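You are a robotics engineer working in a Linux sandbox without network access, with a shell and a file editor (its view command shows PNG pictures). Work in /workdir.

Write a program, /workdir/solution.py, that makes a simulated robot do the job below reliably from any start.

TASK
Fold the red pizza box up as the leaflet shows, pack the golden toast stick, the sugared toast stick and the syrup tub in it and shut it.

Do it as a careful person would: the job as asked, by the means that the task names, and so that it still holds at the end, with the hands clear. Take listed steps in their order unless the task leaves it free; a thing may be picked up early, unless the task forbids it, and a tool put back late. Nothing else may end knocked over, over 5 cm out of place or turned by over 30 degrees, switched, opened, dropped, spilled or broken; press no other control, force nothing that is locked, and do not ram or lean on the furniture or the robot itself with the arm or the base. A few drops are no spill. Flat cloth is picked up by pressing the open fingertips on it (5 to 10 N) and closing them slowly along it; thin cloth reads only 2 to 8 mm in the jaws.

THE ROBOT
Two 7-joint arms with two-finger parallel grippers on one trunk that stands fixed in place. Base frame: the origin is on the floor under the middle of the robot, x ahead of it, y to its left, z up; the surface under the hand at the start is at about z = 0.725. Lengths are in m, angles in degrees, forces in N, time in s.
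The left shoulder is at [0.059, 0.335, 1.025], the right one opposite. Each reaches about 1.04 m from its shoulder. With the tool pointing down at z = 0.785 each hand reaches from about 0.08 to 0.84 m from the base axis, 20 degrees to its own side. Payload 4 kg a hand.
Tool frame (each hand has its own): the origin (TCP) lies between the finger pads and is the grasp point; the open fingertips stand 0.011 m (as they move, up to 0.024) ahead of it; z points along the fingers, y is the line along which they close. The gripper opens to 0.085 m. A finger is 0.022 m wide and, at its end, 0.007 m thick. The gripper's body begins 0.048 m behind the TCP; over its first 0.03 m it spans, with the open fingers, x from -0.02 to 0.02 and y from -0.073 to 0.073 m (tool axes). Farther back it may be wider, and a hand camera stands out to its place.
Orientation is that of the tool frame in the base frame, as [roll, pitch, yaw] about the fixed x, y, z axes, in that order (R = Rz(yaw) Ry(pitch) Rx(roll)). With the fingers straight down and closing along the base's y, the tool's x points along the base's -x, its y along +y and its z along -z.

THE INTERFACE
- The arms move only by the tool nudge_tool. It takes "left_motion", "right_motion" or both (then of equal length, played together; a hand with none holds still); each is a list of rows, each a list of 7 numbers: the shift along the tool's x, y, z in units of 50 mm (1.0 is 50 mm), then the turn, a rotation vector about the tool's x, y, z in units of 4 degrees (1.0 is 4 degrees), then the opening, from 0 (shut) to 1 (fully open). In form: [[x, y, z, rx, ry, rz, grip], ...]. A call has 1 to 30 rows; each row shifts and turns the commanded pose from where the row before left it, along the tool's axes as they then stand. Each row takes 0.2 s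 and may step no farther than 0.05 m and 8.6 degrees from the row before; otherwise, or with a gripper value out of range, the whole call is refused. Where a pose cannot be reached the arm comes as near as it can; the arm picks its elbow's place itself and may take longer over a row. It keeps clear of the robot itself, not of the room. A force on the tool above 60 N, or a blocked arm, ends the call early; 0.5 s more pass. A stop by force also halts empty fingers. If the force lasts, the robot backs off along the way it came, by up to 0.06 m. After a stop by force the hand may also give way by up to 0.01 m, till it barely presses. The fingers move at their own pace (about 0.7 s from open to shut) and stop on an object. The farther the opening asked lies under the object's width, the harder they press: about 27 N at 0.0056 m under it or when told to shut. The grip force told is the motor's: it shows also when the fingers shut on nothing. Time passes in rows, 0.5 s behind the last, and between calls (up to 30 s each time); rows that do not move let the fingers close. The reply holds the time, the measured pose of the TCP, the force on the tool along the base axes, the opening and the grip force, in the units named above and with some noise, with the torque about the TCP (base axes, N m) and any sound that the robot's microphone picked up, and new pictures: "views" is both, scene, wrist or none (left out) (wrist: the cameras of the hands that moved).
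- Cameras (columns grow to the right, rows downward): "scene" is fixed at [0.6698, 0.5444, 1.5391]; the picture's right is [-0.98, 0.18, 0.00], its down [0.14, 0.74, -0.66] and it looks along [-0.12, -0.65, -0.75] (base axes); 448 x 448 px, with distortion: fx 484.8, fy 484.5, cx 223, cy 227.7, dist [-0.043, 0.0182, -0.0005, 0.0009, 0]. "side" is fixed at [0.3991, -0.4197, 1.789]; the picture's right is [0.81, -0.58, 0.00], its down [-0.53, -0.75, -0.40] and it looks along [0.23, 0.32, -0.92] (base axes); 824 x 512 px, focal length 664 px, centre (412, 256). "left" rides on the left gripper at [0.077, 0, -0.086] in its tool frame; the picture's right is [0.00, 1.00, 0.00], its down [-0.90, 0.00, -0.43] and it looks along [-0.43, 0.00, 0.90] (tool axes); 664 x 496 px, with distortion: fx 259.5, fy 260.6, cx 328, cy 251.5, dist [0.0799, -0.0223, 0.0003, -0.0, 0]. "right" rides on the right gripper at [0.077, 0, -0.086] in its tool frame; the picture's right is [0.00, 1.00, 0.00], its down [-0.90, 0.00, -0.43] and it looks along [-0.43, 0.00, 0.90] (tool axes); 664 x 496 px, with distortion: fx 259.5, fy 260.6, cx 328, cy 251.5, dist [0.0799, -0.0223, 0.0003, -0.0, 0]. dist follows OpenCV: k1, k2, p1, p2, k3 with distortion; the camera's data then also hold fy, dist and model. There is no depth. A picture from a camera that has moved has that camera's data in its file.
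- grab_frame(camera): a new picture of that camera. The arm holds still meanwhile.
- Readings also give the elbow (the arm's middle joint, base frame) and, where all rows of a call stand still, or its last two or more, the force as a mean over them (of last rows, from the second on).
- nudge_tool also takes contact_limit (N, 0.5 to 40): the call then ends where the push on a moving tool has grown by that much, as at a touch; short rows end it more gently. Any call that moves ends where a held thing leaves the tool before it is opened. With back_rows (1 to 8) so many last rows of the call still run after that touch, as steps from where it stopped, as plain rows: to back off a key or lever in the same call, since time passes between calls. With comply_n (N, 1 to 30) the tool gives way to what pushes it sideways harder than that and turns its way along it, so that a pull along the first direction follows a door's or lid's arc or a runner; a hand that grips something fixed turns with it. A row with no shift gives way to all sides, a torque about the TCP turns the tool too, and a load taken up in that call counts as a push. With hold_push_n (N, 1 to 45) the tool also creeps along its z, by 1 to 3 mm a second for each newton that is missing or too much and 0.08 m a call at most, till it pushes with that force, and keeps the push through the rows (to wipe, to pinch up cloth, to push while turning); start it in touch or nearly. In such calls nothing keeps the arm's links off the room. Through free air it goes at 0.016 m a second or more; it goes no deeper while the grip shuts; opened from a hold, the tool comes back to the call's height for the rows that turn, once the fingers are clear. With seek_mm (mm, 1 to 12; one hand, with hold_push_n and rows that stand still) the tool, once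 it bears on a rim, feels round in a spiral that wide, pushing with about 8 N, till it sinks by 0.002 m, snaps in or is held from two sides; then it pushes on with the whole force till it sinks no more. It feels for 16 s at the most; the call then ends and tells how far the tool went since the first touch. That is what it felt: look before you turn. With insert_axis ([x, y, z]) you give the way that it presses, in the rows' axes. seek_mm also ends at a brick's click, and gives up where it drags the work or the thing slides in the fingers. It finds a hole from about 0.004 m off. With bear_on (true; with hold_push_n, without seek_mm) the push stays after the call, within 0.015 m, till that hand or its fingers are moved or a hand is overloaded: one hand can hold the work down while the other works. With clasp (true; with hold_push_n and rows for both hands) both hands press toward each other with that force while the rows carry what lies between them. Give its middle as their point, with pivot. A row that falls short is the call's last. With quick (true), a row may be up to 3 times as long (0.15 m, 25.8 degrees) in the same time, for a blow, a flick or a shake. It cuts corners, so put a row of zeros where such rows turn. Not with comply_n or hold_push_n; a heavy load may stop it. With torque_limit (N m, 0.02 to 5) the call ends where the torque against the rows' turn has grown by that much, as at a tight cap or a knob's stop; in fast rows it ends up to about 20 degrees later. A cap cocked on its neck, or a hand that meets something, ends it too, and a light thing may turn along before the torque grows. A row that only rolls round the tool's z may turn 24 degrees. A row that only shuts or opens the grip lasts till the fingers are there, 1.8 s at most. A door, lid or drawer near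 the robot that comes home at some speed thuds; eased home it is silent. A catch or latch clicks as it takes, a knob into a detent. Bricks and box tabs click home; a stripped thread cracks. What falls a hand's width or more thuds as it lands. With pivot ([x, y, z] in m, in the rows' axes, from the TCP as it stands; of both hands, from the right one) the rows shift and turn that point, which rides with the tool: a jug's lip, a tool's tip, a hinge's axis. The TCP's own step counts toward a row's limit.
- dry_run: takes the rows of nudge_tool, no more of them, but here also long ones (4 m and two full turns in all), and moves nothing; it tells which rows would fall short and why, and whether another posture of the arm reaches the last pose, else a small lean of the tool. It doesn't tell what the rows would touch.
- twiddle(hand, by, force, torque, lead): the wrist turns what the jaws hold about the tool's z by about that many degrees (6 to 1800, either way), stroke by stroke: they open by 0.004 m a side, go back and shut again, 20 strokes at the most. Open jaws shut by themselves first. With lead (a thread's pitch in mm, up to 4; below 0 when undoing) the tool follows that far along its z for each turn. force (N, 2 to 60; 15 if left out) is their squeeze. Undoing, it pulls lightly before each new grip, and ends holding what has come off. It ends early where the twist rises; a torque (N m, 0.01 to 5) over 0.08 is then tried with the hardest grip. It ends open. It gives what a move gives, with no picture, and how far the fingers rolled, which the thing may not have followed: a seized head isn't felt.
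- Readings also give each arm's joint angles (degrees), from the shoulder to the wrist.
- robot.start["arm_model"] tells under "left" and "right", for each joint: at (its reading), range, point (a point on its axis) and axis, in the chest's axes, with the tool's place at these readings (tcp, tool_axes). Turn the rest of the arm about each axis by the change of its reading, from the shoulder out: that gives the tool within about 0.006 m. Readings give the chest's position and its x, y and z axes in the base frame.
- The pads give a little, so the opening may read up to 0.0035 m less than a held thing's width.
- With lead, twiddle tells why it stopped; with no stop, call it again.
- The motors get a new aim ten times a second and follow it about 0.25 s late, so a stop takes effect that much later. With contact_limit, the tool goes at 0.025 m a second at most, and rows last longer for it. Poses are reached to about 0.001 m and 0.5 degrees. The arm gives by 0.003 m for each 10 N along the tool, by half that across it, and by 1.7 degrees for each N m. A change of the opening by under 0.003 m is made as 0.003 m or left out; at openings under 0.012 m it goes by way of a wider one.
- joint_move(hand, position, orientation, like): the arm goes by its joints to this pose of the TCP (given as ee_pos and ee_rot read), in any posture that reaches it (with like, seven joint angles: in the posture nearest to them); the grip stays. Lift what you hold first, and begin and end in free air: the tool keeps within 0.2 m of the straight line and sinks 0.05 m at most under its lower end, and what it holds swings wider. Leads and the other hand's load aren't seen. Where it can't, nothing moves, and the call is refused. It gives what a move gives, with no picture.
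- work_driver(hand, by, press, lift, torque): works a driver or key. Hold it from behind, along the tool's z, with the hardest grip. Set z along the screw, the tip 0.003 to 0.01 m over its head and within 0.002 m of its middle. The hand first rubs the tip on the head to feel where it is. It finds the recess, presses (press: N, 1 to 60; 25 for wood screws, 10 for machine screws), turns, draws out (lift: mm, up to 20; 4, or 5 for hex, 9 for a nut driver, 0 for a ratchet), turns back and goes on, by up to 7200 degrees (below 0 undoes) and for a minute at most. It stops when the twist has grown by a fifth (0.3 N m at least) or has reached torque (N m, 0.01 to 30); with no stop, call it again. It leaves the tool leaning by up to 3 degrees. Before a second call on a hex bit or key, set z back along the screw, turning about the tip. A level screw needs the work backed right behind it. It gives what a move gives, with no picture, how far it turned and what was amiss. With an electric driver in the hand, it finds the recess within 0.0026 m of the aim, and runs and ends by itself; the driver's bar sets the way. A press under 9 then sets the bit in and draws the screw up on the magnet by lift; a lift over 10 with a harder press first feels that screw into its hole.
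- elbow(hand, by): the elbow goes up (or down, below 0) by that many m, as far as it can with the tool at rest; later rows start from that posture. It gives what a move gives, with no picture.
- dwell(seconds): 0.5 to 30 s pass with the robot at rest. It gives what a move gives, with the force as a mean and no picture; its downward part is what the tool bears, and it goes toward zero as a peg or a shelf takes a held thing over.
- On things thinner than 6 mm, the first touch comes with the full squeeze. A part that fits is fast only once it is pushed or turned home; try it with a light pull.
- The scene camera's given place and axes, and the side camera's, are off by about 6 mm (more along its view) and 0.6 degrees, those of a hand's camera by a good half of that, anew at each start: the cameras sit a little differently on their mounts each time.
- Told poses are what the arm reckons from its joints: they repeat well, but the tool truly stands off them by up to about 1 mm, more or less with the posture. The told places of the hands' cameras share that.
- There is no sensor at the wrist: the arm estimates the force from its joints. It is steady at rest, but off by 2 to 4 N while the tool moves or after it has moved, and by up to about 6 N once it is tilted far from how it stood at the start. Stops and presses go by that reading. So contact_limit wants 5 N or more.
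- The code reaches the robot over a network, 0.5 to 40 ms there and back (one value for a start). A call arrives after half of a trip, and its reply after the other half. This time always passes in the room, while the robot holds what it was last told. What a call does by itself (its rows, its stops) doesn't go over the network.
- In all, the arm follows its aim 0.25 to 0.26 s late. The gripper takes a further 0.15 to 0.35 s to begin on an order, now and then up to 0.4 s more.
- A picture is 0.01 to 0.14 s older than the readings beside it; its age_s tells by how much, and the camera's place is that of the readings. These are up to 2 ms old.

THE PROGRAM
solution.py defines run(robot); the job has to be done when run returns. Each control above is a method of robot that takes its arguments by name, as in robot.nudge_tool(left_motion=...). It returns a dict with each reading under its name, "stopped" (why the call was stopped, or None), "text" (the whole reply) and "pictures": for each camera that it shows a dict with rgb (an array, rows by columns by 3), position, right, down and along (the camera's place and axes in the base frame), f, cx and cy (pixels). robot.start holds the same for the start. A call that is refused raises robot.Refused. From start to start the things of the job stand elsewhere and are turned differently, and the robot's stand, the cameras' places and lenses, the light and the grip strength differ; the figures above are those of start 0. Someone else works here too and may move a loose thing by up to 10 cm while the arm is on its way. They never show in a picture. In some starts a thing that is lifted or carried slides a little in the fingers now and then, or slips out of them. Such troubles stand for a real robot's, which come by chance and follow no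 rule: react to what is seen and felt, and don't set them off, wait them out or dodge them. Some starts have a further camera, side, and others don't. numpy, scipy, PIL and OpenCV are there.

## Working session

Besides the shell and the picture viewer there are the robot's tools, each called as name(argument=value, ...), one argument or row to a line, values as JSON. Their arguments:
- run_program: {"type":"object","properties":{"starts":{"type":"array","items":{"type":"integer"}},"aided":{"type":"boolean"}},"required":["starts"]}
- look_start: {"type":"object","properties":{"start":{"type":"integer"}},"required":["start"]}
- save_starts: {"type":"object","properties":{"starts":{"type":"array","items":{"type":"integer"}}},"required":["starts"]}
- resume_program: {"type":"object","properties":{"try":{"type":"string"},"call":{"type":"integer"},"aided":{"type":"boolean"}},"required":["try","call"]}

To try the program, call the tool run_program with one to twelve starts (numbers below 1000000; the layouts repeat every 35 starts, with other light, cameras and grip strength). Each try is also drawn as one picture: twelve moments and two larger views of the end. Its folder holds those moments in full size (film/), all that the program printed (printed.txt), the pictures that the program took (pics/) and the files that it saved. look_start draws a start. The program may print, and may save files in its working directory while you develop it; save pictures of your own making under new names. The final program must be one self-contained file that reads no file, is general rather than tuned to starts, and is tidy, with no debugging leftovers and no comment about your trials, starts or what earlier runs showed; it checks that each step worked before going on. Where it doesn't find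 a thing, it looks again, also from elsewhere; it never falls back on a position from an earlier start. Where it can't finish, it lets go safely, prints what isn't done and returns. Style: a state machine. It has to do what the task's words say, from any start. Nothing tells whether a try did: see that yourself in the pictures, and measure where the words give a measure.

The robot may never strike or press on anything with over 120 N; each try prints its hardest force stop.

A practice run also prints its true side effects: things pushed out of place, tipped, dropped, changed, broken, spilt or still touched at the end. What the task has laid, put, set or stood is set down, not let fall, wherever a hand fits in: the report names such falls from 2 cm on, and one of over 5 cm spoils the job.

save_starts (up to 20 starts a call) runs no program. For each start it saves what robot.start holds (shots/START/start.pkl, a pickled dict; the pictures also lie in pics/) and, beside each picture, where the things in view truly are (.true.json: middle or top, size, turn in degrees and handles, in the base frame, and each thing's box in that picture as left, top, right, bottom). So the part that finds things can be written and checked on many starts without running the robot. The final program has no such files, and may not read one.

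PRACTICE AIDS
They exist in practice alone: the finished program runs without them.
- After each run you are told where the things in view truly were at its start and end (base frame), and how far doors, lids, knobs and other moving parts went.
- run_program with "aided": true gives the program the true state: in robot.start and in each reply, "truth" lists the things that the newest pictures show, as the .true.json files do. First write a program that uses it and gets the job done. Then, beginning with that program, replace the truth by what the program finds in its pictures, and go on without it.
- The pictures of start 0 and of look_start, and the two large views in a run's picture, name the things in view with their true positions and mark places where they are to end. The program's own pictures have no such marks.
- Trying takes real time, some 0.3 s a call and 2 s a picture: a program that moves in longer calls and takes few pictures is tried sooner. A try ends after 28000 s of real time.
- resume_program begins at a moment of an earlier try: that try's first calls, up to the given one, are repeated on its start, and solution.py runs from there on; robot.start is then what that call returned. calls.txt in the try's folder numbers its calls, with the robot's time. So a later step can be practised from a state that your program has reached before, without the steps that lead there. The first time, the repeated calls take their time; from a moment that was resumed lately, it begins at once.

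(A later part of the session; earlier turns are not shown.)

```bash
    def spot(self, food):
        """Find the thing with the left hand's camera: where it was last, on the slate, or round about."""
        centre = food.frame or self.slate
        for x, y, z, camera in ((0, 50, 170, 270), (45, 0, 200, 180), (-45, 0, 260, 360), (0, -60, 260, 270)):
            self.arms.station(left=ROOM.pose(centre.origin + (x, y, z - TABLE), camera, width=OPEN))
            view = self.arms.view('left')
            areas = ((centre, (30, 30)), (self.slate, SLATE_HALVES), (centre, (150, 150)), (self.slate, (220, 180)))
            if any(food.find(view, *area) for area in areas[food.frame is None:]):
                return
        raise Trouble(f'the {food.name} is not to be found')

    def pick(self, food):
        """Look once more from close by, then take the thing with a gentle grip."""
        arms, wide = self.arms, food.width + 14
        arms.move('left', [self.grasp(food, 160, wide), self.grasp(food, 65, wide)])
        if not food.find(arms.view('left'), food.frame, (14, 14)):
            raise Snag(f'the {food.name} is not where it was')
        arms.move('left', [self.grasp(food, z, wide) for z in (35, 12, 3, 3)], step=20)
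        for width in (food.grip, food.grip - 3.5, food.grip - 7):
            arms.move('left', [self.grasp(food, 3, width)] * 5)
            if arms.squeeze('left') > 2.5:
                self.held = food
                return
        raise Snag(f'the fingers closed on nothing at the {food.name}')

    def carry(self, poses, **options):
        """Move what the left hand holds; if it slips, note where to look for it."""
        try:
            self.arms.move('left', poses, carrying=True, **options)
        finally:
            if self.arms.squeeze('left') < 0.6:
                food, self.held = self.held, None
                food.frame = Frame(*self.arms.measured('left').p[:2], 0)
        if not self.held:
            raise Snag('the food slipped')

    def lay(self, food):
        """Carry the thing low to the tray, lift it over the wall and set it down in its berth."""
        arms, width = self.arms, self.arms.aim['left'].width

        def over(y, z, opening=width, x=food.berth):
            return self.card.frame.pose((x, y, z), 180 if food.round else 90, width=opening)

        self.carry([self.grasp(food, z, width) for z in (10, 40)], step=20)
        self.carry([over(-150, 48), over(-140, 72), over(0, 72)], step=30, spin=6)
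        self.look('left')
        self.carry([over(0, z) for z in (72, 30, 12, 6.5, 6.5)], step=15)
        x, free = food.berth + food.push, food.width + 6
        if food.push:
            self.carry([over(0, 6.5, x=x)], step=5)
        arms.move('left', [over(0, 6.5, free, x)] * 4 + [over(0, 35, free, x), over(0, 100, free, x)], step=25)
        food.frame, food.floor, self.held = self.card.frame.sub(x, 0, 90), CARD, None

    def put_back(self):
        """Return what the left hand holds to where it was taken from."""
        arms, food, self.held = self.arms, self.held, None
        width = arms.aim['left'].width
        arms.move('left', [arms.aim['left'].above(72)] + [self.grasp(food, z, width) for z in (66, 15, 3, 3)], step=20)
        arms.move('left', [self.grasp(food, 3, food.width + 12)] * 4)


def run(robot):
    job = Job(robot)
    try:
        job.run()
        print('The box is folded, packed and shut.')
    except (Trouble, robot.Refused) as trouble:
        job.let_go()
        print(f'Stopped: {trouble}. Not done: {", ".join(job.undone())}.')
E
cat > dev/shim.py <<'E'


# ======================= dev shim (not part of the final program)
import builtins, pickle, itertools, traceback, time, os
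from scipy.spatial import cKDTree
np.set_printoptions(precision=1, suppress=True, linewidth=200)
_log = open('log.txt', 'w')
def print(*a):
    _log.write(' '.join(str(x) for x in a)+'\n'); _log.flush()
def _boxes(w):
    g=w/85; t=tip_ahead(w); w=w/2; k=63+10*g
    B=[(-11,11,w,w+7,t-12,t),(-11,11,w,w+14,t-40,t-12),(-19,19,w+3,w+24,t-55,t-36),(-19,19,10,(w+24+k)/2,-45,t-50),(-19,19,10,k,-72,-42)]
    B+= [(a,b,-d,-c,e,f) for a,b,c,d,e,f in B]
    B+=[(-20,20,-38,38,-80,-48),(-40,40,-40,40,-260,-80),(-50,50,-50,50,-350,-260),(-60,-35,-23,23,-125,-85),(60,100,-20,20,-118,-82),(35,85,-46,46,-165,-128)]
    return B
_C={}
def _cl(w):
    w=round(w/8.5)*8.5
    if w not in _C:
        P=[]
        for a,b,c,d,e,f in _boxes(w):
            G=np.array(list(itertools.product(*[np.linspace(u,v,max(2,int((v-u)/8)+2)) for u,v in((a,b),(c,d),(e,f))])))
            G=G[(G[:,0]==a)|(G[:,0]==b)|(G[:,1]==c)|(G[:,1]==d)|(G[:,2]==e)|(G[:,2]==f)]
            if (a,b,c,d) in((-40,40,-40,40),(-50,50,-50,50)): G[:,:2]*=(b/np.maximum(np.hypot(G[:,0],G[:,1]),b))[:,None]
            P.append(G)
        P=np.vstack(P); _C[w]=(P,cKDTree(P))
    return _C[w]
def _gap(a,b):
    if np.linalg.norm(a.p-b.p)>300: return 99,None,None
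    A,T=_cl(a.width); B,_=_cl(b.width)
    d,i=T.query((B@b.R.T+b.p-a.p)@a.R,distance_upper_bound=30); j=d.argmin()
    return (round(d[j]),A[i[j]].round(),B[j].round()) if np.isfinite(d[j]) else (30,None,None)
_AB={'front wall':'FW','wall top':'WT','inner wall':'IW','back wall':'BW','lid':'L','flap':'LF','left side':'LS','right side':'RS','left wing':'LW','right wing':'RW','left front ear':'LFE','right front ear':'RFE','left back ear':'LBE','right back ear':'RBE'}
class _Proxy:
    def __init__(s, r, n0=0): s.r=r; s.start=r.start; s.Refused=r.Refused; s.n=n0; s.T={}; s.job=None; s.note(r.start)
    def note(s, res):
        s.fresh={}
        for t in res.get('truth') or []:
            n=t['name'].replace('red pizza box','').strip().replace('lid wing','wing').replace('lid flap','flap') or 'box'; s.T[n]=s.fresh[n]=t
    def __getattr__(s, name):
        def call(**kw):
            res=getattr(s.r,name)(**kw); s.n+=1; s.note(res); s.last=res
            extra=[l for l in res['text'].split('\n') if l and not l.startswith(('t:','left_','right_','chest','left joints','right joints','hardest','stops so'))]
            if extra and name!='grab_frame': print('   !!',s.n,extra)
            return res
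        return call
    def tline(s, only=None):
        T=s.fresh; out=[]
        if 'box' in T: t=T['box']; out.append('%.0f %.0f %.0f'%(t['centre'][0]*1000,t['centre'][1]*1000,t['yaw']%360)+(' tilt %s'%t['tilt'] if t['tilt'] else ''))
        return ' '.join(out+[f"{a}={T[n]['now']:.0f}" for n,a in _AB.items() if n in T and 'now' in T[n] and abs(T[n]['now'])>0.6])
_rows=Arms.rows_through
def _rows2(self,*a):
    path=_rows(self,*a); n=min(30,len(path)-1)
    g=min((_gap(*path[i]) for i in sorted({*range(1,n+1,3),n})),key=lambda v:v[0])
    if g[0]<16: print('   GAP',self.robot.n+1,*g)
    return path
Arms.rows_through=_rows2
_go=Arms.go
def _go2(self,left=(),right=(),**kw):
    import sys
    fr=sys._getframe(1); names=[]
    while fr and len(names)<2:
        if fr.f_code.co_name not in('move','_go2','_view2'): names.append(fr.f_code.co_name)
        fr=fr.f_back
    try: _go(self,left,right,**kw)
    finally:
        P=self.robot; F=P.job.card.frame; o=[]
        for h,w in zip(HANDS,(left,right)):
            if len(w):
                m=self.measured(h); q=np.round(self.reading[h+'_joint angles']).astype(int); ez=self.reading[h+'_elbow'][2]
                o.append(f"{h[0]} {F.into(m.tip()).round(0)} e{((m.p-self.aim[h].p)@F.R).round(0)} F{(self.force(h)@F.R).round(0)} w{self.opening(h):.0f}/{self.squeeze(h):.0f}"+(f' ELBOW {ez} {q}' if ez<1.12 else f' Q {q}' if abs(q[6])>165 or abs(q[5])>108 or abs(q[4])>160 else ''))
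        if names[0]!='view': print(f" [{P.n}] {self.reading['t']:.0f}s {'<'.join(names)}",' | '.join(o).replace('. ',' ').replace('.]',']'),'||',P.tline())
Arms.go=_go2
_view=Arms.view
def _view2(self,camera):
    v=_view(self,camera); P=self.robot
    v.tag=P.n
    pickle.dump((dict(P.job.card.state),P.fresh,{k:m.copy() for k,m in self.mounts.items()}),open(f'view_{P.n:03d}_{camera}.pkl','wb'))
    return v
Arms.view=_view2
_measure=Card.measure
def _measure2(self,view,folds):
    t0=time.process_time(); ok=_measure(self,view,folds); T=_P.fresh; s=self.state; e=''
    if 'box' in T:
        t=T['box']; e='err %.1f %.1f %.1f'%(s['x']-t['centre'][0]*1000,s['y']-t['centre'][1]*1000,wrap(s['yaw']-t['yaw']))
    print(f"  SEE {view.tag} {view.name} {'ok' if ok else 'BAD'} {tuple(map(int,self.agreement(view)))} at {s['x']:.0f} {s['y']:.0f} {s['yaw']%360:.1f}",e,' '.join(f"{_AB[n]}={s[n]:.0f}"+(f"({T[n]['now']:.0f})" if n in T else '') for n in folds),'%.1fs'%(time.process_time()-t0))
    return ok
Card.measure=_measure2
_find=Food.find
def _find2(self,view,area,halves):
    ok=_find(self,view,area,halves); t=_P.fresh.get(self.name); e=''
    if ok and t: e='err %.1f %.1f %.1f z %.0f'%(*(self.frame.origin[:2]-np.array(t['centre'][:2])*1000),wrap(2*(self.frame.yaw-t['yaw']))/2,t['centre'][2]*1000-725)
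    print(f"  FOOD {view.tag} {self.name} {halves} {ok} c={self.contrast:.2f} floor {self.floor}",self.frame.origin[:2] if ok else '',e)
    return ok
Food.find=_find2
def _run_states(self):
    while self.state:
        name=self.state.__name__
        print(f'== {name} @ {_P.n} t={self.arms.reading["t"]:.0f}', {k:m.round(1).tolist() for k,m in self.arms.mounts.items()} if name=='fold_sides' and not self.attempts['folding the left side'] else '')
        fr=lambda f: f and (*f.origin[:2],f.yaw)
        pickle.dump(dict(state=name,card=dict(self.card.state),slate=fr(self.slate),work=fr(self.work_place),attempts=dict(self.attempts),mounts=self.arms.mounts,clicks=self.arms.clicks,
            aim={h:(p.p,p.bearing,p.lean,p.width) for h,p in self.arms.aim.items()},food=[(fr(f.frame),f.floor,f.packed) for f in self.food],model=_P.start['arm_model']),open(f'job_{_P.n:03d}.pkl','wb'))
        if name==STOP_AT: return
        one=self.state
        def once():
            self.next=one(); return None
        once.__name__=name
        self.next=None; self.state=once; depth=sum(self.attempts.values())
        try: self.state=one; self.state=one()
        except Snag as snag:
            print(f'SNAG {name}: {snag}'); self.attempt('getting past snags',12); self.let_go()
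Job.run=_run_states
def run(robot):
    global _P
    _P=_Proxy(robot, RESUME_N)
    try:
        d=pickle.loads(RESUME) if RESUME else None
        if d: _P.start=dict(robot.start,arm_model=d['model'])
        job=_P.job=Job(_P)
        if d:
            fr=lambda t: t and Frame(*t)
            job.state=getattr(job,d['state']); job.card.state.update(d['card']); job.slate=fr(d['slate']); job.work_place=fr(d['work']); job.attempts.update(d['attempts'])
            job.arms.mounts=d['mounts']; job.arms.clicks=d['clicks']; job.arms.aim={h:Pose(*a) for h,a in d['aim'].items()}
            for f,(a,b,c) in zip(job.food,d['food']): f.frame,f.floor,f.packed=fr(a),b,c
        try: job.run(); print('DONE' if not job.state else 'STOPPED AT', job.state and job.state.__name__)
        except (Trouble, robot.Refused) as t:
            print('TROUBLE',t); job.let_go(); print(job.undone())
    except Exception: print(traceback.format_exc())
    builtins.print(open('log.txt').read().strip().split('\n')[-1])
E
cat > dev/build.py <<'E'
#!/usr/bin/env python3
"""build.py final | build.py [stop=state] [resume=run:call]"""
import sys,glob
o=dict(a.split('=') for a in sys.argv[1:] if '=' in a)
src=''.join(open(f).read() for f in sorted(glob.glob('/workdir/src/*.py')))
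if 'final' not in sys.argv:
    blob,n=None,0
    if 'resume' in o:
        r,n=o['resume'].split(':'); n=int(n); blob=open(glob.glob(f'/workdir/runs/{r}*/job_{n:03d}.pkl')[0],'rb').read()
    src+=open('/workdir/dev/shim.py').read()+f"\nSTOP_AT={o.get('stop')!r}\nRESUME_N={n}\nRESUME={blob!r}\n"
compile(src,'s','exec'); open('/workdir/solution.py','w').write(src)
E
chmod +x dev/build.py; dev/build.py stop=fold_ears; python3 -m pyflakes solution.py 2>&1 | head; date
```

```text
python3.13: No module named pyflakes
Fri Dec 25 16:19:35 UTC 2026
```

run_program(
  starts=[1,28],
  aided=true,
)

```text
start 1: the program ran to its end; ended at 61 s after 38 calls; force stops 0; side effects: none; picture: runs/043_start1/film.png
truly, at the start (base frame, m): red pizza box middle [0.494, -0.013, 0.726], turned 50.0 degrees; golden toast stick middle [0.529, 0.235, 0.743], turned -90.0 degrees; red pizza box inside top [0.493, -0.012, 0.728], turned 50.0 degrees; sugared toast stick middle [0.589, 0.231, 0.743], turned -99.0 degrees; syrup tub middle [0.654, 0.227, 0.747], turned -94.0 degrees; purple straw middle [0.57, 0.35, 0.8], turned 0.0 degrees; yellow straw middle [0.62, 0.35, 0.8], turned 0.0 degrees; red pizza box left side middle [0.429, -0.092, 0.726], turned to -0.0 degrees (shut 90.0, open 0.0); green straw middle [0.67, 0.35, 0.8], turned 0.0 degrees; red pizza box left back ear middle [0.347, -0.023, 0.726], turned to 0.0 degrees (shut 90.0, open 0.0); red pizza box left front ear middle [0.511, -0.161, 0.726], turned to -0.0 degrees (shut 90.0, open 0.0); red pizza box back wall middle [0.412, 0.055, 0.726], turned to -0.0 degrees (shut 90.0, open 0.0); red pizza box front wall middle [0.577, -0.082, 0.726], turned to -0.0 degrees (shut 90.0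, open 0.0); red pizza box right lid wing middle [0.39, 0.193, 0.726], turned to 0.0 degrees (shut 90.0, open 0.0); serving slate middle [0.594, 0.231, 0.729], turned -94.0 degrees; red pizza box right back ear middle [0.477, 0.133, 0.726], turned to 0.0 degrees (shut 90.0, open 0.0)
truly, at the end (base frame, m): red pizza box middle [0.523, -0.188, 0.726], turned 83.0 degrees; golden toast stick middle [0.529, 0.235, 0.743], turned -90.0 degrees; red pizza box inside top [0.521, -0.188, 0.728], turned 83.0 degrees; sugared toast stick middle [0.589, 0.231, 0.743], turned -99.0 degrees; syrup tub middle [0.654, 0.227, 0.747], turned -94.0 degrees; serving slate middle [0.594, 0.231, 0.729], turned -94.0 degrees; purple straw middle [0.57, 0.35, 0.8], turned 0.0 degrees; yellow straw middle [0.62, 0.35, 0.8], turned 0.0 degrees; red pizza box right back ear middle [0.43, -0.073, 0.727], turned to 0.4 degrees (shut 90.0, open 0.0); red pizza box left side middle [0.509, -0.29, 0.727], turned to 0.2 degrees (shut 90.0, open 0.0); red pizza box right lid wing middle [0.324, -0.07, 0.727], turned to 0.2 degrees (shut 90.0, open 0.0); red pizza box left front ear middle [0.616, -0.304, 0.727], turned to 0.5 degrees (shut 90.0, open 0.0); red pizza box front wall middle [0.629, -0.202, 0.727], turned to 0.3 degrees (shut 90.0, open 0.0); red pizza box right side middle [0.536, -0.087, 0.727], turned to 0.4 degrees (shut 90.0, open 0.0); red pizza box wall top middle [0.658, -0.206, 0.727], turned to -0.0 degrees (shut 90.0, open 0.0); red pizza box left back ear middle [0.404, -0.276, 0.727], turned to 1.0 degrees (shut 90.0, open 0.0)
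truly, parts that move: red pizza box left side turns from 90 (shut) to 0 (open) degrees: -0 at the start, -0 to 0.2 on the way, 0.2 at the end; red pizza box left back ear turns from 90 (shut) to 0 (open) degrees: 0 at the start, 0 to 1.1 on the way, 1 at the end; red pizza box left front ear turns from 90 (shut) to 0 (open) degrees: -0 at the start, -0 to 0.5 on the way, 0.5 at the end; red pizza box back wall turns from 90 (shut) to 0 (open) degrees: -0 at the start, -0 to 0.1 on the way, 0 at the end; red pizza box front wall turns from 90 (shut) to 0 (open) degrees: -0 at the start, -0 to 0.3 on the way, 0.3 at the end; red pizza box right lid wing turns from 90 (shut) to 0 (open) degrees: 0 at the start, 0 to 0.2 on the way, 0.2 at the end; red pizza box right back ear turns from 90 (shut) to 0 (open) degrees: 0 at the start, 0 to 0.4 on the way, 0.4 at the end; red pizza box right side turns from 90 (shut) to 0 (open) degrees: -0 at the start, -0 to 0.4 on the way, 0.4 at the end
['folding the box', 'packing the golden toast stick', 'packing the sugared toast stick', 'packing the syrup tub', 'shutting the box']

start 28: the program ran to its end; ended at 221 s after 133 calls; force stops 0; side effects: none; picture: runs/043_start28/film.png
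truly, at the start (base frame, m): red pizza box middle [0.7, -0.317, 0.726], turned 175.0 degrees; golden toast stick middle [0.585, 0.035, 0.743], turned 1.0 degrees; red pizza box inside top [0.7, -0.318, 0.728], turned 175.0 degrees; sugared toast stick middle [0.588, 0.095, 0.743], turned -8.0 degrees; syrup tub middle [0.591, 0.16, 0.747], turned -3.0 degrees; red pizza box right side middle [0.598, -0.307, 0.726], turned to -0.0 degrees (shut 90.0, open 0.0); red pizza box right back ear middle [0.589, -0.414, 0.726], turned to 0.0 degrees (shut 90.0, open 0.0); red pizza box right front ear middle [0.608, -0.2, 0.726], turned to -0.0 degrees (shut 90.0, open 0.0); red pizza box back wall middle [0.691, -0.423, 0.726], turned to -0.0 degrees (shut 90.0, open 0.0); red pizza box front wall middle [0.71, -0.21, 0.726], turned to -0.0 degrees (shut 90.0, open 0.0); red pizza box right lid wing middle [0.59, -0.52, 0.726], turned to 0.0 degrees (shut 90.0, open 0.0); red pizza box wall top middle [0.712, -0.181, 0.726], turned to -0.0 degrees (shut 90.0, open 0.0); red pizza box inner wall middle [0.715, -0.153, 0.726], turned to 0.0 degrees (shut 90.0, open 0.0); red pizza box lid middle [0.681, -0.525, 0.726], turned to 0.0 degrees (shut 90.0, open 0.0); red pizza box left side middle [0.802, -0.326, 0.726], turned to -0.0 degrees (shut 90.0, open 0.0); red pizza box left back ear middle [0.792, -0.432, 0.726], turned to 0.0 degrees (shut 90.0, open 0.0)
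truly, at the end (base frame, m): red pizza box middle [0.52, -0.247, 0.727], turned -180.0 degrees; golden toast stick middle [0.585, 0.035, 0.743], turned 1.0 degrees; red pizza box inside top [0.52, -0.249, 0.728], turned -180.0 degrees; sugared toast stick middle [0.588, 0.095, 0.743], turned -8.0 degrees; syrup tub middle [0.591, 0.16, 0.747], turned -3.0 degrees; red pizza box right side middle [0.442, -0.248, 0.752], turned to 85.1 degrees (shut 90.0, open 0.0); red pizza box right back ear middle [0.436, -0.354, 0.751], turned to -12.2 degrees (shut 90.0, open 0.0); red pizza box right front ear middle [0.435, -0.141, 0.751], turned to -12.2 degrees (shut 90.0, open 0.0); red pizza box left side middle [0.602, -0.246, 0.752], turned to 78.3 degrees (shut 90.0, open 0.0); red pizza box front wall middle [0.519, -0.14, 0.727], turned to 0.1 degrees (shut 90.0, open 0.0); red pizza box back wall middle [0.521, -0.354, 0.727], turned to -0.0 degrees (shut 90.0, open 0.0); red pizza box left back ear middle [0.603, -0.353, 0.751], turned to -0.3 degrees (shut 90.0, open 0.0); red pizza box left front ear middle [0.601, -0.139, 0.751], turned to -0.3 degrees (shut 90.0, open 0.0); red pizza box wall top middle [0.519, -0.111, 0.727], turned to 0.0 degrees (shut 90.0, open 0.0); red pizza box inner wall middle [0.519, -0.082, 0.727], turned to 0.0 degrees (shut 90.0, open 0.0); serving slate middle [0.588, 0.1, 0.729], turned -3.0 degrees
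truly, parts that move: red pizza box right side turns from 90 (shut) to 0 (open) degrees: -0 at the start, -0 to 146.9 on the way, 85.1 at the end; red pizza box right back ear turns from 90 (shut) to 0 (open) degrees: 0 at the start, -27.9 to 0.5 on the way, -12.2 at the end; red pizza box right front ear turns from 90 (shut) to 0 (open) degrees: -0 at the start, -28 to -0 on the way, -12.2 at the end; red pizza box back wall turns from 90 (shut) to 0 (open) degrees: -0 at the start, -0 to 0.1 on the way, -0 at the end; red pizza box front wall turns from 90 (shut) to 0 (open) degrees: -0 at the start, -0 to 0.2 on the way, 0.1 at the end; red pizza box right lid wing turns from 90 (shut) to 0 (open) degrees: 0 at the start, 0 to 0.2 on the way, 0.2 at the end; red pizza box wall top turns from 90 (shut) to 0 (open) degrees: -0 at the start, -0 to -0 on the way, 0 at the end; red pizza box inner wall turns from 90 (shut) to 0 (open) degrees: 0 at the start, 0 to 0 on the way, 0 at the end
STOPPED AT fold_ears
```

```bash
cd /workdir; for r in $(ls -d runs/* | tail -2); do echo "#### $r"; sed 's/  */ /g; s/\[ /[/g' $r/log.txt | cut -c1-230; done
```

```text
#### runs/043_start1
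== survey @ 0 t=0 
== calibrate @ 6 t=3 
 [7] 4s rise<station l [204 194 274] e[0 0 0] F[0 -0 0] w85/0 | r [-56 6 267] e[0 0 0] F[-0 -0 0] w85/0 || 494 -13 50
 [9] 14s station<inspect l [266 304 200] e[0 0 -0] F[1 -1 1] w85/0 | r [46 100 168] e[1 -0 -2] F[0 -1 0] w85/0 || 494 -13 50
 SEE 11 right ok (204, 37) at 498 -13 50.8 err 4.2 -0.4 0.8 0.2s
 [12] 16s rise<station l [262 301 200] e[0 -0 -0] F[1 -1 1] w85/0 | r [41 98 168] e[0 -0 -2] F[0 -1 0] w85/0 || 494 -13 50
 [13] 19s station<get_set l [262 301 200] e[0 -0 -0] F[1 -0 0] w85/0 | r [1 107 108] e[1 0 -2] F[1 -0 0] w85/0 || 494 -13 50
 SEE 15 right ok (203, 39) at 493 -7 51.2 err -0.7 5.7 1.2 0.2s
 [16] 22s press<slide r [1 107 3] e[1 -0 5] F[-2 0 14] w86/1 || 494 -13 50
 !! 18 ['stopped in row 5 (right hand): the held thing left the tool; the commanded pose is now the measured one']
 [19] 34s slide<ready r [-182 -159 2] e[-1 2 5] F[-3 4 12] w86/2 || 522 -188 82 LBE=1
 !! 20 ['stopped in row 3 (right hand): the held thing left the tool; the commanded pose is now the measured one']
 [21] 36s rise<station l [71 -523 200] e[-0 -0 -0] F[-3 -1 0] w85/0 | r [1 107 100] e[1 0 0] F[-2 0 -1] w85/0 || 523 -188 83 LBE=1
 [22] 39s station<inspect l [72 -292 200] e[0 1 0] F[-1 -0 -0] w85/0 | r [45 100 170] e[-0 0 0] F[-1 -1 1] w85/0 || 523 -188 83 LBE=1
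 SEE 24 right BAD (32, 188) at 518 -131 175.7 err -5.1 57.3 92.7 0.2s
 SEE 24 right BAD (51, 181) at 342 -135 244.7 err -181.3 53.0 161.7 0.2s
 [25] 41s rise<station l [72 -292 200] e[-0 0 0] F[-1 -0 -0] w85/0 | r [45 100 170] e[-0 0 0] F[-1 -1 1] w85/0 || 523 -188 83 LBE=1
 [26] 44s station<inspect l [72 -292 200] e[-0 0 0] F[-1 -0 -0] w85/0 | r [-0 160 229] e[-0 0 -1] F[0 -1 -0] w85/0 || 523 -188 83 LBE=1
 SEE 28 right BAD (33, 244) at 498 -158 182.5 err -25.3 30.3 99.5 0.1s
 SEE 28 right BAD (49, 252) at 431 -166 249.1 err -92.4 22.2 166.1 0.1s
 [29] 46s rise<station l [72 -292 200] e[-0 0 0] F[-1 -0 -0] w85/0 | r [-0 160 229] e[-0 0 -1] F[0 -1 -0] w85/0 || 523 -188 83 LBE=1
 [30] 50s station<inspect l [72 -292 200] e[0 0 0] F[-1 -0 0] w85/0 | r [31 60 299] e[1 -0 -1] F[-1 -1 -0] w85/0 || 523 -188 83 LBE=1
 SEE 32 right BAD (21, 282) at 484 -148 187.8 err -39.4 39.8 104.8 0.1s
 SEE 32 right BAD (69, 207) at 379 -148 247.7 err -143.9 39.9 164.7 0.1s
 [33] 52s rise<station l [72 -292 200] e[0 0 0] F[-1 -0 0] w85/0 | r [30 60 299] e[0 -0 -1] F[-1 -1 -0] w85/0 || 523 -188 83 LBE=1
 [34] 58s station<inspect l [72 -292 200] e[-0 0 0] F[-1 -0 1] w85/0 | r [-29 100 299] e[1 1 -1] F[-1 -1 0] w85/0 || 523 -188 83 LBE=1
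 SEE 36 right BAD (14, 289) at 495 -116 181.8 err -27.6 72.2 98.8 0.1s
 SEE 36 right BAD (53, 170) at 434 -170 250.7 err -88.9 18.2 167.7 0.1s
TROUBLE the box is not to be found
 [37] 60s let_go<run l [72 -292 202] e[-0 0 0] F[-2 0 0] w85/0 | r [-29 101 300] e[0 0 -1] F[-2 -1 -0] w85/0 || 523 -188 83 LBE=1
 [38] 61s rise<let_go l [72 -292 202] e[0 0 0] F[-2 0 0] w85/0 | r [-29 101 300] e[0 0 -1] F[-2 -1 -0] w85/0 || 523 -188 83 LBE=1
['folding the box', 'packing the golden toast stick', 'packing the sugared toast stick', 'packing the syrup tub', 'shutting the box']
#### runs/043_start28
== survey @ 0 t=0 
== calibrate @ 6 t=3 
 [7] 4s rise<station l [293 -419 330] e[0 0 0] F[-0 -0 -0] w85/0 | r [157 12 232] e[0 0 0] F[-0 0 -0] w85/0 || 700 -317 175
 [8] 10s station<inspect l [308 -442 200] e[-0 0 -0] F[-1 -1 1] w85/0 | r [45 100 169] e[-0 -0 -1] F[-1 -2 1] w85/0 || 700 -317 175
 SEE 10 right ok (204, 24) at 704 -313 175.0 err 3.8 4.3 0.0 0.2s
 [11] 12s rise<station l [313 -437 200] e[-0 0 -0] F[-1 -2 1] w85/0 | r [49 104 169] e[-0 -0 -1] F[-1 -2 1] w85/0 || 700 -317 175
 [12] 16s station<get_set l [313 -437 200] e[-0 0 -0] F[-1 -1 2] w85/0 | r [-0 107 109] e[-0 0 -1] F[1 -2 2] w85/0 || 700 -317 175
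 SEE 14 right ok (167, 71) at 702 -313 175.0 err 1.6 4.0 0.0 0.2s
 [15] 18s press<slide r [-0 107 2] e[-0 -0 5] F[3 -1 10] w86/1 || 700 -317 175
 [16] 19s press<slide r [-1 107 2] e[-1 -0 7] F[4 -1 13] w86/1 || 700 -317 175
 [17] 22s slide<ready r [187 54 -0] e[-6 1 5] F[-3 1 10] w87/1 || 552 -256 179
 [18] 23s rise<station l [75 -392 200] e[-0 0 -0] F[0 -0 1] w85/0 | r [-0 108 99] e[-0 1 -1] F[1 -2 1] w85/0 || 548 -255 179
 [19] 26s station<inspect l [75 -392 200] e[-0 0 -0] F[0 -0 1] w85/0 | r [45 100 169] e[-0 0 -1] F[-1 -1 1] w85/0 || 548 -255 179
 SEE 21 right BAD (24, 217) at 506 -250 179.6 err -42.3 4.7 0.6 0.1s
 SEE 21 right ok (169, 19) at 551 -251 179.4 err 3.1 4.1 0.4 0.1s
 [22] 29s rise<station l [126 -399 200] e[-0 0 -0] F[0 -0 1] w85/0 | r [90 92 169] e[-1 0 -1] F[-1 -1 1] w85/0 || 548 -255 179
 [23] 32s station<get_set l [126 -399 200] e[-0 0 -0] F[0 -1 1] w85/0 | r [-0 107 109] e[-1 -0 -1] F[-0 -2 2] w85/0 || 548 -255 179
 SEE 25 right ok (184, 55) at 546 -251 179.7 err -2.3 4.4 0.7 0.2s
 [26] 35s press<slide r [-1 107 2] e[-1 -0 5] F[3 -3 14] w86/0 || 548 -255 179
 [27] 36s slide<ready r [36 99 2] e[-4 0 4] F[-4 -0 10] w86/3 || 528 -249 179
 [28] 37s rise<station l [72 -392 200] e[-0 0 -0] F[-1 -1 2] w85/0 | r [0 107 99] e[0 0 -1] F[-1 -1 3] w85/0 || 526 -249 179
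 [29] 41s station<inspect l [72 -392 200] e[0 0 -0] F[0 -1 2] w85/0 | r [45 100 169] e[-0 0 -1] F[-1 -2 2] w85/0 || 526 -249 179
 SEE 31 right ok (188, 38) at 529 -245 179.2 err 3.0 4.5 0.2 0.2s
 [32] 43s rise<station l [104 -393 200] e[-0 0 -0] F[0 -1 2] w85/0 | r [67 99 169] e[-0 0 -1] F[-1 -2 2] w85/0 || 526 -249 179
 [33] 46s station<get_set l [104 -393 200] e[-0 0 -0] F[-1 -2 2] w85/0 | r [0 108 108] e[-0 1 -2] F[-1 -1 1] w85/0 || 526 -249 179
 SEE 35 right ok (172, 66) at 524 -244 179.3 err -2.4 4.8 0.3 0.1s
 [36] 49s press<slide r [-0 107 2] e[-0 0 5] F[2 -0 14] w86/1 || 526 -249 179
 [37] 50s slide<ready r [12 105 2] e[-5 0 4] F[-5 -0 11] w86/1 || 519 -247 179
 [38] 51s rise<station l [74 -392 200] e[-0 0 -0] F[-1 -1 2] w85/0 | r [0 107 99] e[0 0 -1] F[-0 -0 2] w85/0 || 517 -247 179
 [39] 54s station<inspect l [74 -392 200] e[-0 0 -0] F[-1 -1 2] w85/0 | r [45 100 169] e[-0 0 -1] F[-0 -0 0] w85/0 || 517 -247 179
 SEE 41 right ok (183, 31) at 520 -243 179.5 err 3.4 4.2 0.5 0.1s
 [42] 56s rise<station l [93 -392 200] e[-0 0 -0] F[-1 -1 2] w85/0 | r [59 100 168] e[-0 0 -2] F[0 -0 0] w85/0 || 517 -247 179
 [43] 62s station<calibrate l [93 -392 200] e[-0 0 -0] F[-1 -1 2] w85/0 | r [-45 20 168] e[-0 0 -2] F[-0 -0 1] w85/0 || 517 -247 179
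 [46] 64s rise<station l [93 -392 200] e[-0 0 -0] F[-1 -1 2] w85/0 | r [-45 20 168] e[-0 0 -2] F[-0 -0 1] w85/0 || 517 -247 179
 [48] 71s station<calibrate l [45 -20 171] e[0 -0 1] F[-2 -1 1] w85/0 | r [189 179 259] e[-0 0 -1] F[-0 -1 2] w0/19 || 517 -247 179
== fold_sides @ 50 t=72 {'left': [0.3, -3.6, 6.0, 0.1, -0.2, 0.1], 'right': [0.5, 1.6, -2.6, 0.1, -0.1, -0.2], 'scene': [0.0, 0.0, 0.0, 0.0, 0.0, 0.0]}
 [51] 73s rise<station l [43 -24 171] e[0 -0 1] F[-1 -0 1] w85/0 | r [186 175 259] e[-0 0 -1] F[-0 -1 2] w0/19 || 517 -247 179
 [52] 76s station<inspect l [93 -396 201] e[0 0 1] F[-0 0 0] w85/0 | r [44 -0 168] e[-1 -0 -2] F[0 -1 1] w85/0 || 517 -247 179
 SEE 54 right ok (202, 2) at 518 -247 179.4 err 1.2 0.2 0.4 LS=1(0) RS=-0(0) 0.8s
 [55] 79s rise<station l [92 -396 201] e[-0 0 1] F[-0 0 0] w85/0 | r [44 0 168] e[-0 0 -2] F[0 -1 1] w85/0 || 517 -247 179
 [56] 85s station<get_set l [44 -11 102] e[-1 -1 2] F[1 1 1] w0/20 | r [-147 6 98] e[-0 1 -2] F[-1 -1 3] w0/19 || 517 -247 179
 SEE 58 right ok (191, 76) at 519 -248 179.4 err 2.0 -0.7 0.4 0.2s
 [59] 88s press<pin l [44 -10 9] e[-1 -0 12] F[5 -4 14] w0/15 || 518 -248 179
 [60] 89s press<pin l [43 -9 9] e[-2 1 19] F[6 -7 24] w0/15 || 519 -249 179
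 SEE 62 right ok (191, 76) at 520 -249 179.3 err 1.4 -0.4 0.3 0.2s
 [63] 92s pry<crease r [-145 6 0] e[1 1 2] F[3 0 6] w0/18 || 519 -249 179
 [64] 93s pry<crease l [45 -10 9] e[1 2 20] F[8 -7 25] w0/16 | r [-136 7 0] e[-8 2 1] F[-16 -1 2] w0/15 || 518 -250 179
 [65] 95s pry<crease r [-116 7 39] e[-7 2 5] F[-10 -0 9] w0/15 || 518 -250 179 LS=53
 [66] 97s pry<crease l [45 -9 9] e[-1 2 20] F[6 -5 23] w0/15 | r [-146 5 28] e[1 0 -2] F[1 -2 1] w0/18 || 518 -250 179 LS=23
 [67] 98s pry<crease r [-147 6 98] e[0 1 -2] F[-2 -2 1] w0/18 || 518 -250 179 LS=23
 SEE 69 right ok (186, 75) at 519 -251 178.8 err 1.4 -0.8 -0.2 LS=23(23) 0.5s
 [70] 101s overfold<crease r [-135 5 1] e[1 0 -2] F[0 -2 1] w0/18 || 518 -250 179 LS=23
 [72] 110s overfold<crease r [-58 6 24] e[-3 1 4] F[-3 -2 9] w0/15 || 518 -250 179 LS=142 LFE=-15 LBE=-15
 [73] 113s overfold<crease r [-101 6 78] e[0 1 -2] F[-1 0 2] w0/18 || 518 -250 179 LS=82
== fold_sides @ 73 t=113 
 [74] 114s rise<station l [45 -13 101] e[-0 -1 1] F[1 1 1] w0/21 | r [-102 6 97] e[-0 1 -3] F[1 -2 0] w0/18 || 518 -250 179 LS=82
 [75] 120s station<inspect l [98 -399 201] e[0 -1 1] F[-3 0 2] w0/20 | r [45 0 168] e[0 0 -2] F[-1 -1 0] w85/0 || 518 -250 179 LS=82
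 SEE 77 right ok (236, 1) at 519 -250 178.8 err 0.9 0.0 -0.2 LS=83(82) RS=-0(0) 0.9s
 [78] 123s rise<station l [97 -399 201] e[0 -1 1] F[-3 1 2] w0/20 | r [45 1 168] e[0 0 -2] F[-1 -1 0] w85/0 || 518 -250 179 LS=82
 [80] 131s station<get_set l [-45 -11 101] e[-0 -1 1] F[1 1 -0] w0/20 | r [147 5 98] e[1 1 -2] F[1 -2 2] w0/20 || 518 -250 179 LS=82
 SEE 82 right ok (185, 2) at 519 -250 178.8 err 0.7 0.4 -0.2 0.2s
 [83] 134s press<pin l [-47 -10 9] e[-2 0 12] F[4 -4 16] w0/15 || 519 -251 179 LS=79
 [84] 135s press<pin l [-47 -9 9] e[-2 1 19] F[6 -7 23] w0/15 || 519 -251 179 LS=79
 SEE 86 right ok (183, 5) at 520 -251 178.7 err 0.8 0.0 -0.3 0.2s
 [87] 138s pry<crease r [147 5 0] e[1 0 2] F[2 1 12] w0/20 || 519 -251 179 LS=79
 [88] 139s pry<crease l [-46 -10 9] e[-12 1 19] F[-7 0 17] w0/16 | r [139 5 0] e[11 -0 1] F[19 -2 17] w0/15 || 519 -251 179 LS=79
 [89] 142s pry<crease r [111 6 29] e[1 1 -3] F[1 -1 2] w0/20 || 526 -252 180 LS=79 RS=5
 [90] 143s pry<crease l [-45 -10 9] e[-1 1 19] F[6 -7 21] w0/15 | r [151 6 25] e[1 1 -2] F[-2 -1 0] w0/20 || 527 -252 180 LS=79 RS=5
 [91] 144s pry<crease r [152 5 98] e[1 0 -2] F[0 -1 2] w0/20 || 527 -253 180 LS=79 RS=5
 SEE 93 right ok (184, 2) at 528 -252 179.8 err 0.8 0.6 -0.2 RS=5(5) 0.5s
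== fold_sides @ 93 t=146 
 [94] 148s rise<station l [-36 -13 101] e[-0 -1 1] F[1 0 -0] w0/20 | r [159 1 98] e[1 0 -2] F[0 -1 0] w0/21 || 527 -252 180 LS=79 RS=5
 [96] 156s station<inspect l [99 -402 201] e[-0 0 1] F[-1 -0 0] w0/20 | r [46 0 168] e[1 1 -2] F[-1 0 1] w85/0 || 527 -252 180 LS=79 RS=5
 SEE 98 right ok (233, 1) at 528 -252 179.8 err 0.7 -0.5 -0.2 LS=79(79) RS=4(5) 0.8s
 [99] 158s rise<station l [99 -402 201] e[0 -0 1] F[-1 -0 0] w0/20 | r [46 0 168] e[1 1 -2] F[-1 0 2] w85/0 || 527 -252 180 LS=79 RS=5
 [100] 162s station<get_set l [99 -402 201] e[0 -0 1] F[-1 -1 1] w0/20 | r [1 107 108] e[1 0 -2] F[0 -1 3] w85/0 || 527 -252 180 LS=79 RS=5
 SEE 102 right ok (168, 34) at 528 -253 179.8 err 0.6 -0.7 -0.2 0.2s
 [103] 165s press<slide r [1 108 2] e[1 1 5] F[4 1 17] w86/1 || 527 -252 180 LS=79 RS=5
 [104] 166s slide<ready r [18 99 2] e[-4 3 4] F[-3 0 13] w86/2 || 517 -245 179 LS=79 RS=5
 [105] 167s rise<station l [75 -392 201] e[0 -0 1] F[-1 -1 0] w0/20 | r [2 108 98] e[2 1 -2] F[0 -0 2] w85/0 || 515 -244 179 LS=79 RS=5
 [106] 170s station<inspect l [76 -392 201] e[0 -0 1] F[-0 -1 0] w0/20 | r [46 0 167] e[1 0 -3] F[-1 -0 1] w85/0 || 515 -244 179 LS=79 RS=5
 SEE 108 right ok (227, 2) at 516 -244 179.5 err 0.6 -0.1 0.5 LS=79(79) RS=4(5) 0.9s
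 [109] 173s rise<station l [89 -393 201] e[0 -0 1] F[-0 -1 0] w0/20 | r [57 -1 167] e[1 0 -3] F[-0 -1 1] w85/0 || 515 -244 179 LS=79 RS=5
 [111] 181s station<get_set l [-46 -12 101] e[-1 -2 1] F[0 1 2] w0/21 | r [147 6 97] e[1 1 -3] F[-1 -1 0] w0/20 || 515 -244 179 LS=79 RS=5
 SEE 113 right ok (186, 1) at 515 -244 179.5 err 0.1 0.4 0.5 0.2s
 [114] 185s press<pin l [-48 -9 9] e[-3 1 12] F[2 -1 14] w0/15 || 515 -245 179 LS=78 RS=5
 [115] 186s press<pin l [-48 -9 9] e[-3 1 20] F[5 -5 23] w0/15 || 516 -246 179 LS=78 RS=5
 SEE 117 right ok (185, 3) at 516 -245 179.4 err 0.5 0.7 0.4 0.2s
 [118] 188s pry<crease r [147 6 -0] e[1 1 1] F[-1 -1 13] w0/20 || 516 -246 179 LS=78 RS=5
 [119] 190s pry<crease l [-47 -10 9] e[-12 1 19] F[-8 2 19] w0/15 | r [139 5 -0] e[11 0 1] F[18 -1 16] w0/15 || 516 -246 179 LS=78 RS=5
 [120] 192s pry<crease r [114 6 29] e[4 1 -3] F[5 -0 4] w0/16 || 519 -246 180 LS=78 RS=56
 [121] 194s pry<crease l [-47 -11 9] e[-3 1 20] F[5 -4 23] w0/15 | r [151 5 26] e[1 0 -2] F[-1 -1 1] w0/21 || 519 -246 180 LS=78 RS=25
 [122] 195s pry<crease r [151 6 97] e[1 1 -3] F[1 -0 0] w0/20 || 519 -246 180 LS=78 RS=25
 SEE 124 right ok (181, 3) at 520 -246 180.2 err 1.0 -0.2 0.2 RS=25(25) 0.5s
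 [125] 198s overfold<crease r [136 6 -0] e[1 1 -3] F[0 -1 1] w0/21 || 519 -247 180 LS=78 RS=25
 [127] 207s overfold<crease r [58 6 19] e[4 1 0] F[8 1 12] w0/15 || 521 -248 180 LS=78 RS=147 RFE=-28 RBE=-28
 [128] 209s overfold<crease r [102 6 77] e[1 1 -3] F[-1 -1 1] w0/20 || 521 -248 180 LS=78 RS=85 RFE=-12 RBE=-12
== fold_sides @ 128 t=209 
 [129] 211s rise<station l [-41 -12 101] e[-0 0 1] F[1 1 1] w0/20 | r [102 6 97] e[1 1 -3] F[-1 -0 1] w0/20 || 520 -247 180 LS=78 RS=85 RFE=-12 RBE=-12
 [131] 220s station<inspect l [89 -396 201] e[0 -0 1] F[-2 -0 1] w0/20 | r [46 1 168] e[1 1 -2] F[-0 -1 1] w85/0 || 520 -247 180 LS=78 RS=85 RFE=-12 RBE=-12
 SEE 133 right ok (196, 22) at 521 -247 180.6 err 1.5 -0.2 0.6 LS=79(78) RS=85(85) 0.9s
== fold_ears @ 133 t=221 
STOPPED AT fold_ears
```

```bash
cd /workdir; ls; ls src dev; wc -l src/*.py dev/*.py; ls runs | tail -5
```

```text
dev
pics
runs
shots
solution.py
src
start0
tmp
tools_list.py
dev:
build.py
cam.py
clear.py
e1.py
e10.py
e11.py
e12.py
e13.py
e2.py
e3.py
e4.py
e5.py
e6.py
e7.py
e8.py
e9.py
fitk.py
gap.py
hand.py
kin.py
lib0.py
lib1.py
lib2.py
log.sh
mk.sh
off.py
ops.py
sheet.py
shim.py
topdown.py

src:
a_geom.py
b_card.py
c_food.py
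d_arms.py
e_job.py
   111 src/a_geom.py
   289 src/b_card.py
    93 src/c_food.py
   113 src/d_arms.py
   523 src/e_job.py
    11 dev/build.py
    14 dev/cam.py
    20 dev/clear.py
    15 dev/e1.py
    29 dev/e10.py
     4 dev/e11.py
    18 dev/e12.py
    35 dev/e13.py
    21 dev/e2.py
    21 dev/e3.py
    16 dev/e4.py
    11 dev/e5.py
    26 dev/e6.py
    15 dev/e7.py
    12 dev/e8.py
    27 dev/e9.py
    26 dev/fitk.py
    29 dev/gap.py
    35 dev/hand.py
    27 dev/kin.py
    55 dev/lib0.py
   109 dev/lib1.py
   136 dev/lib2.py
    20 dev/off.py
   196 dev/ops.py
    15 dev/sheet.py
   129 dev/shim.py
    25 dev/topdown.py
  2226 total
040_start26
041_start26
042_start26
043_start1
043_start28
```

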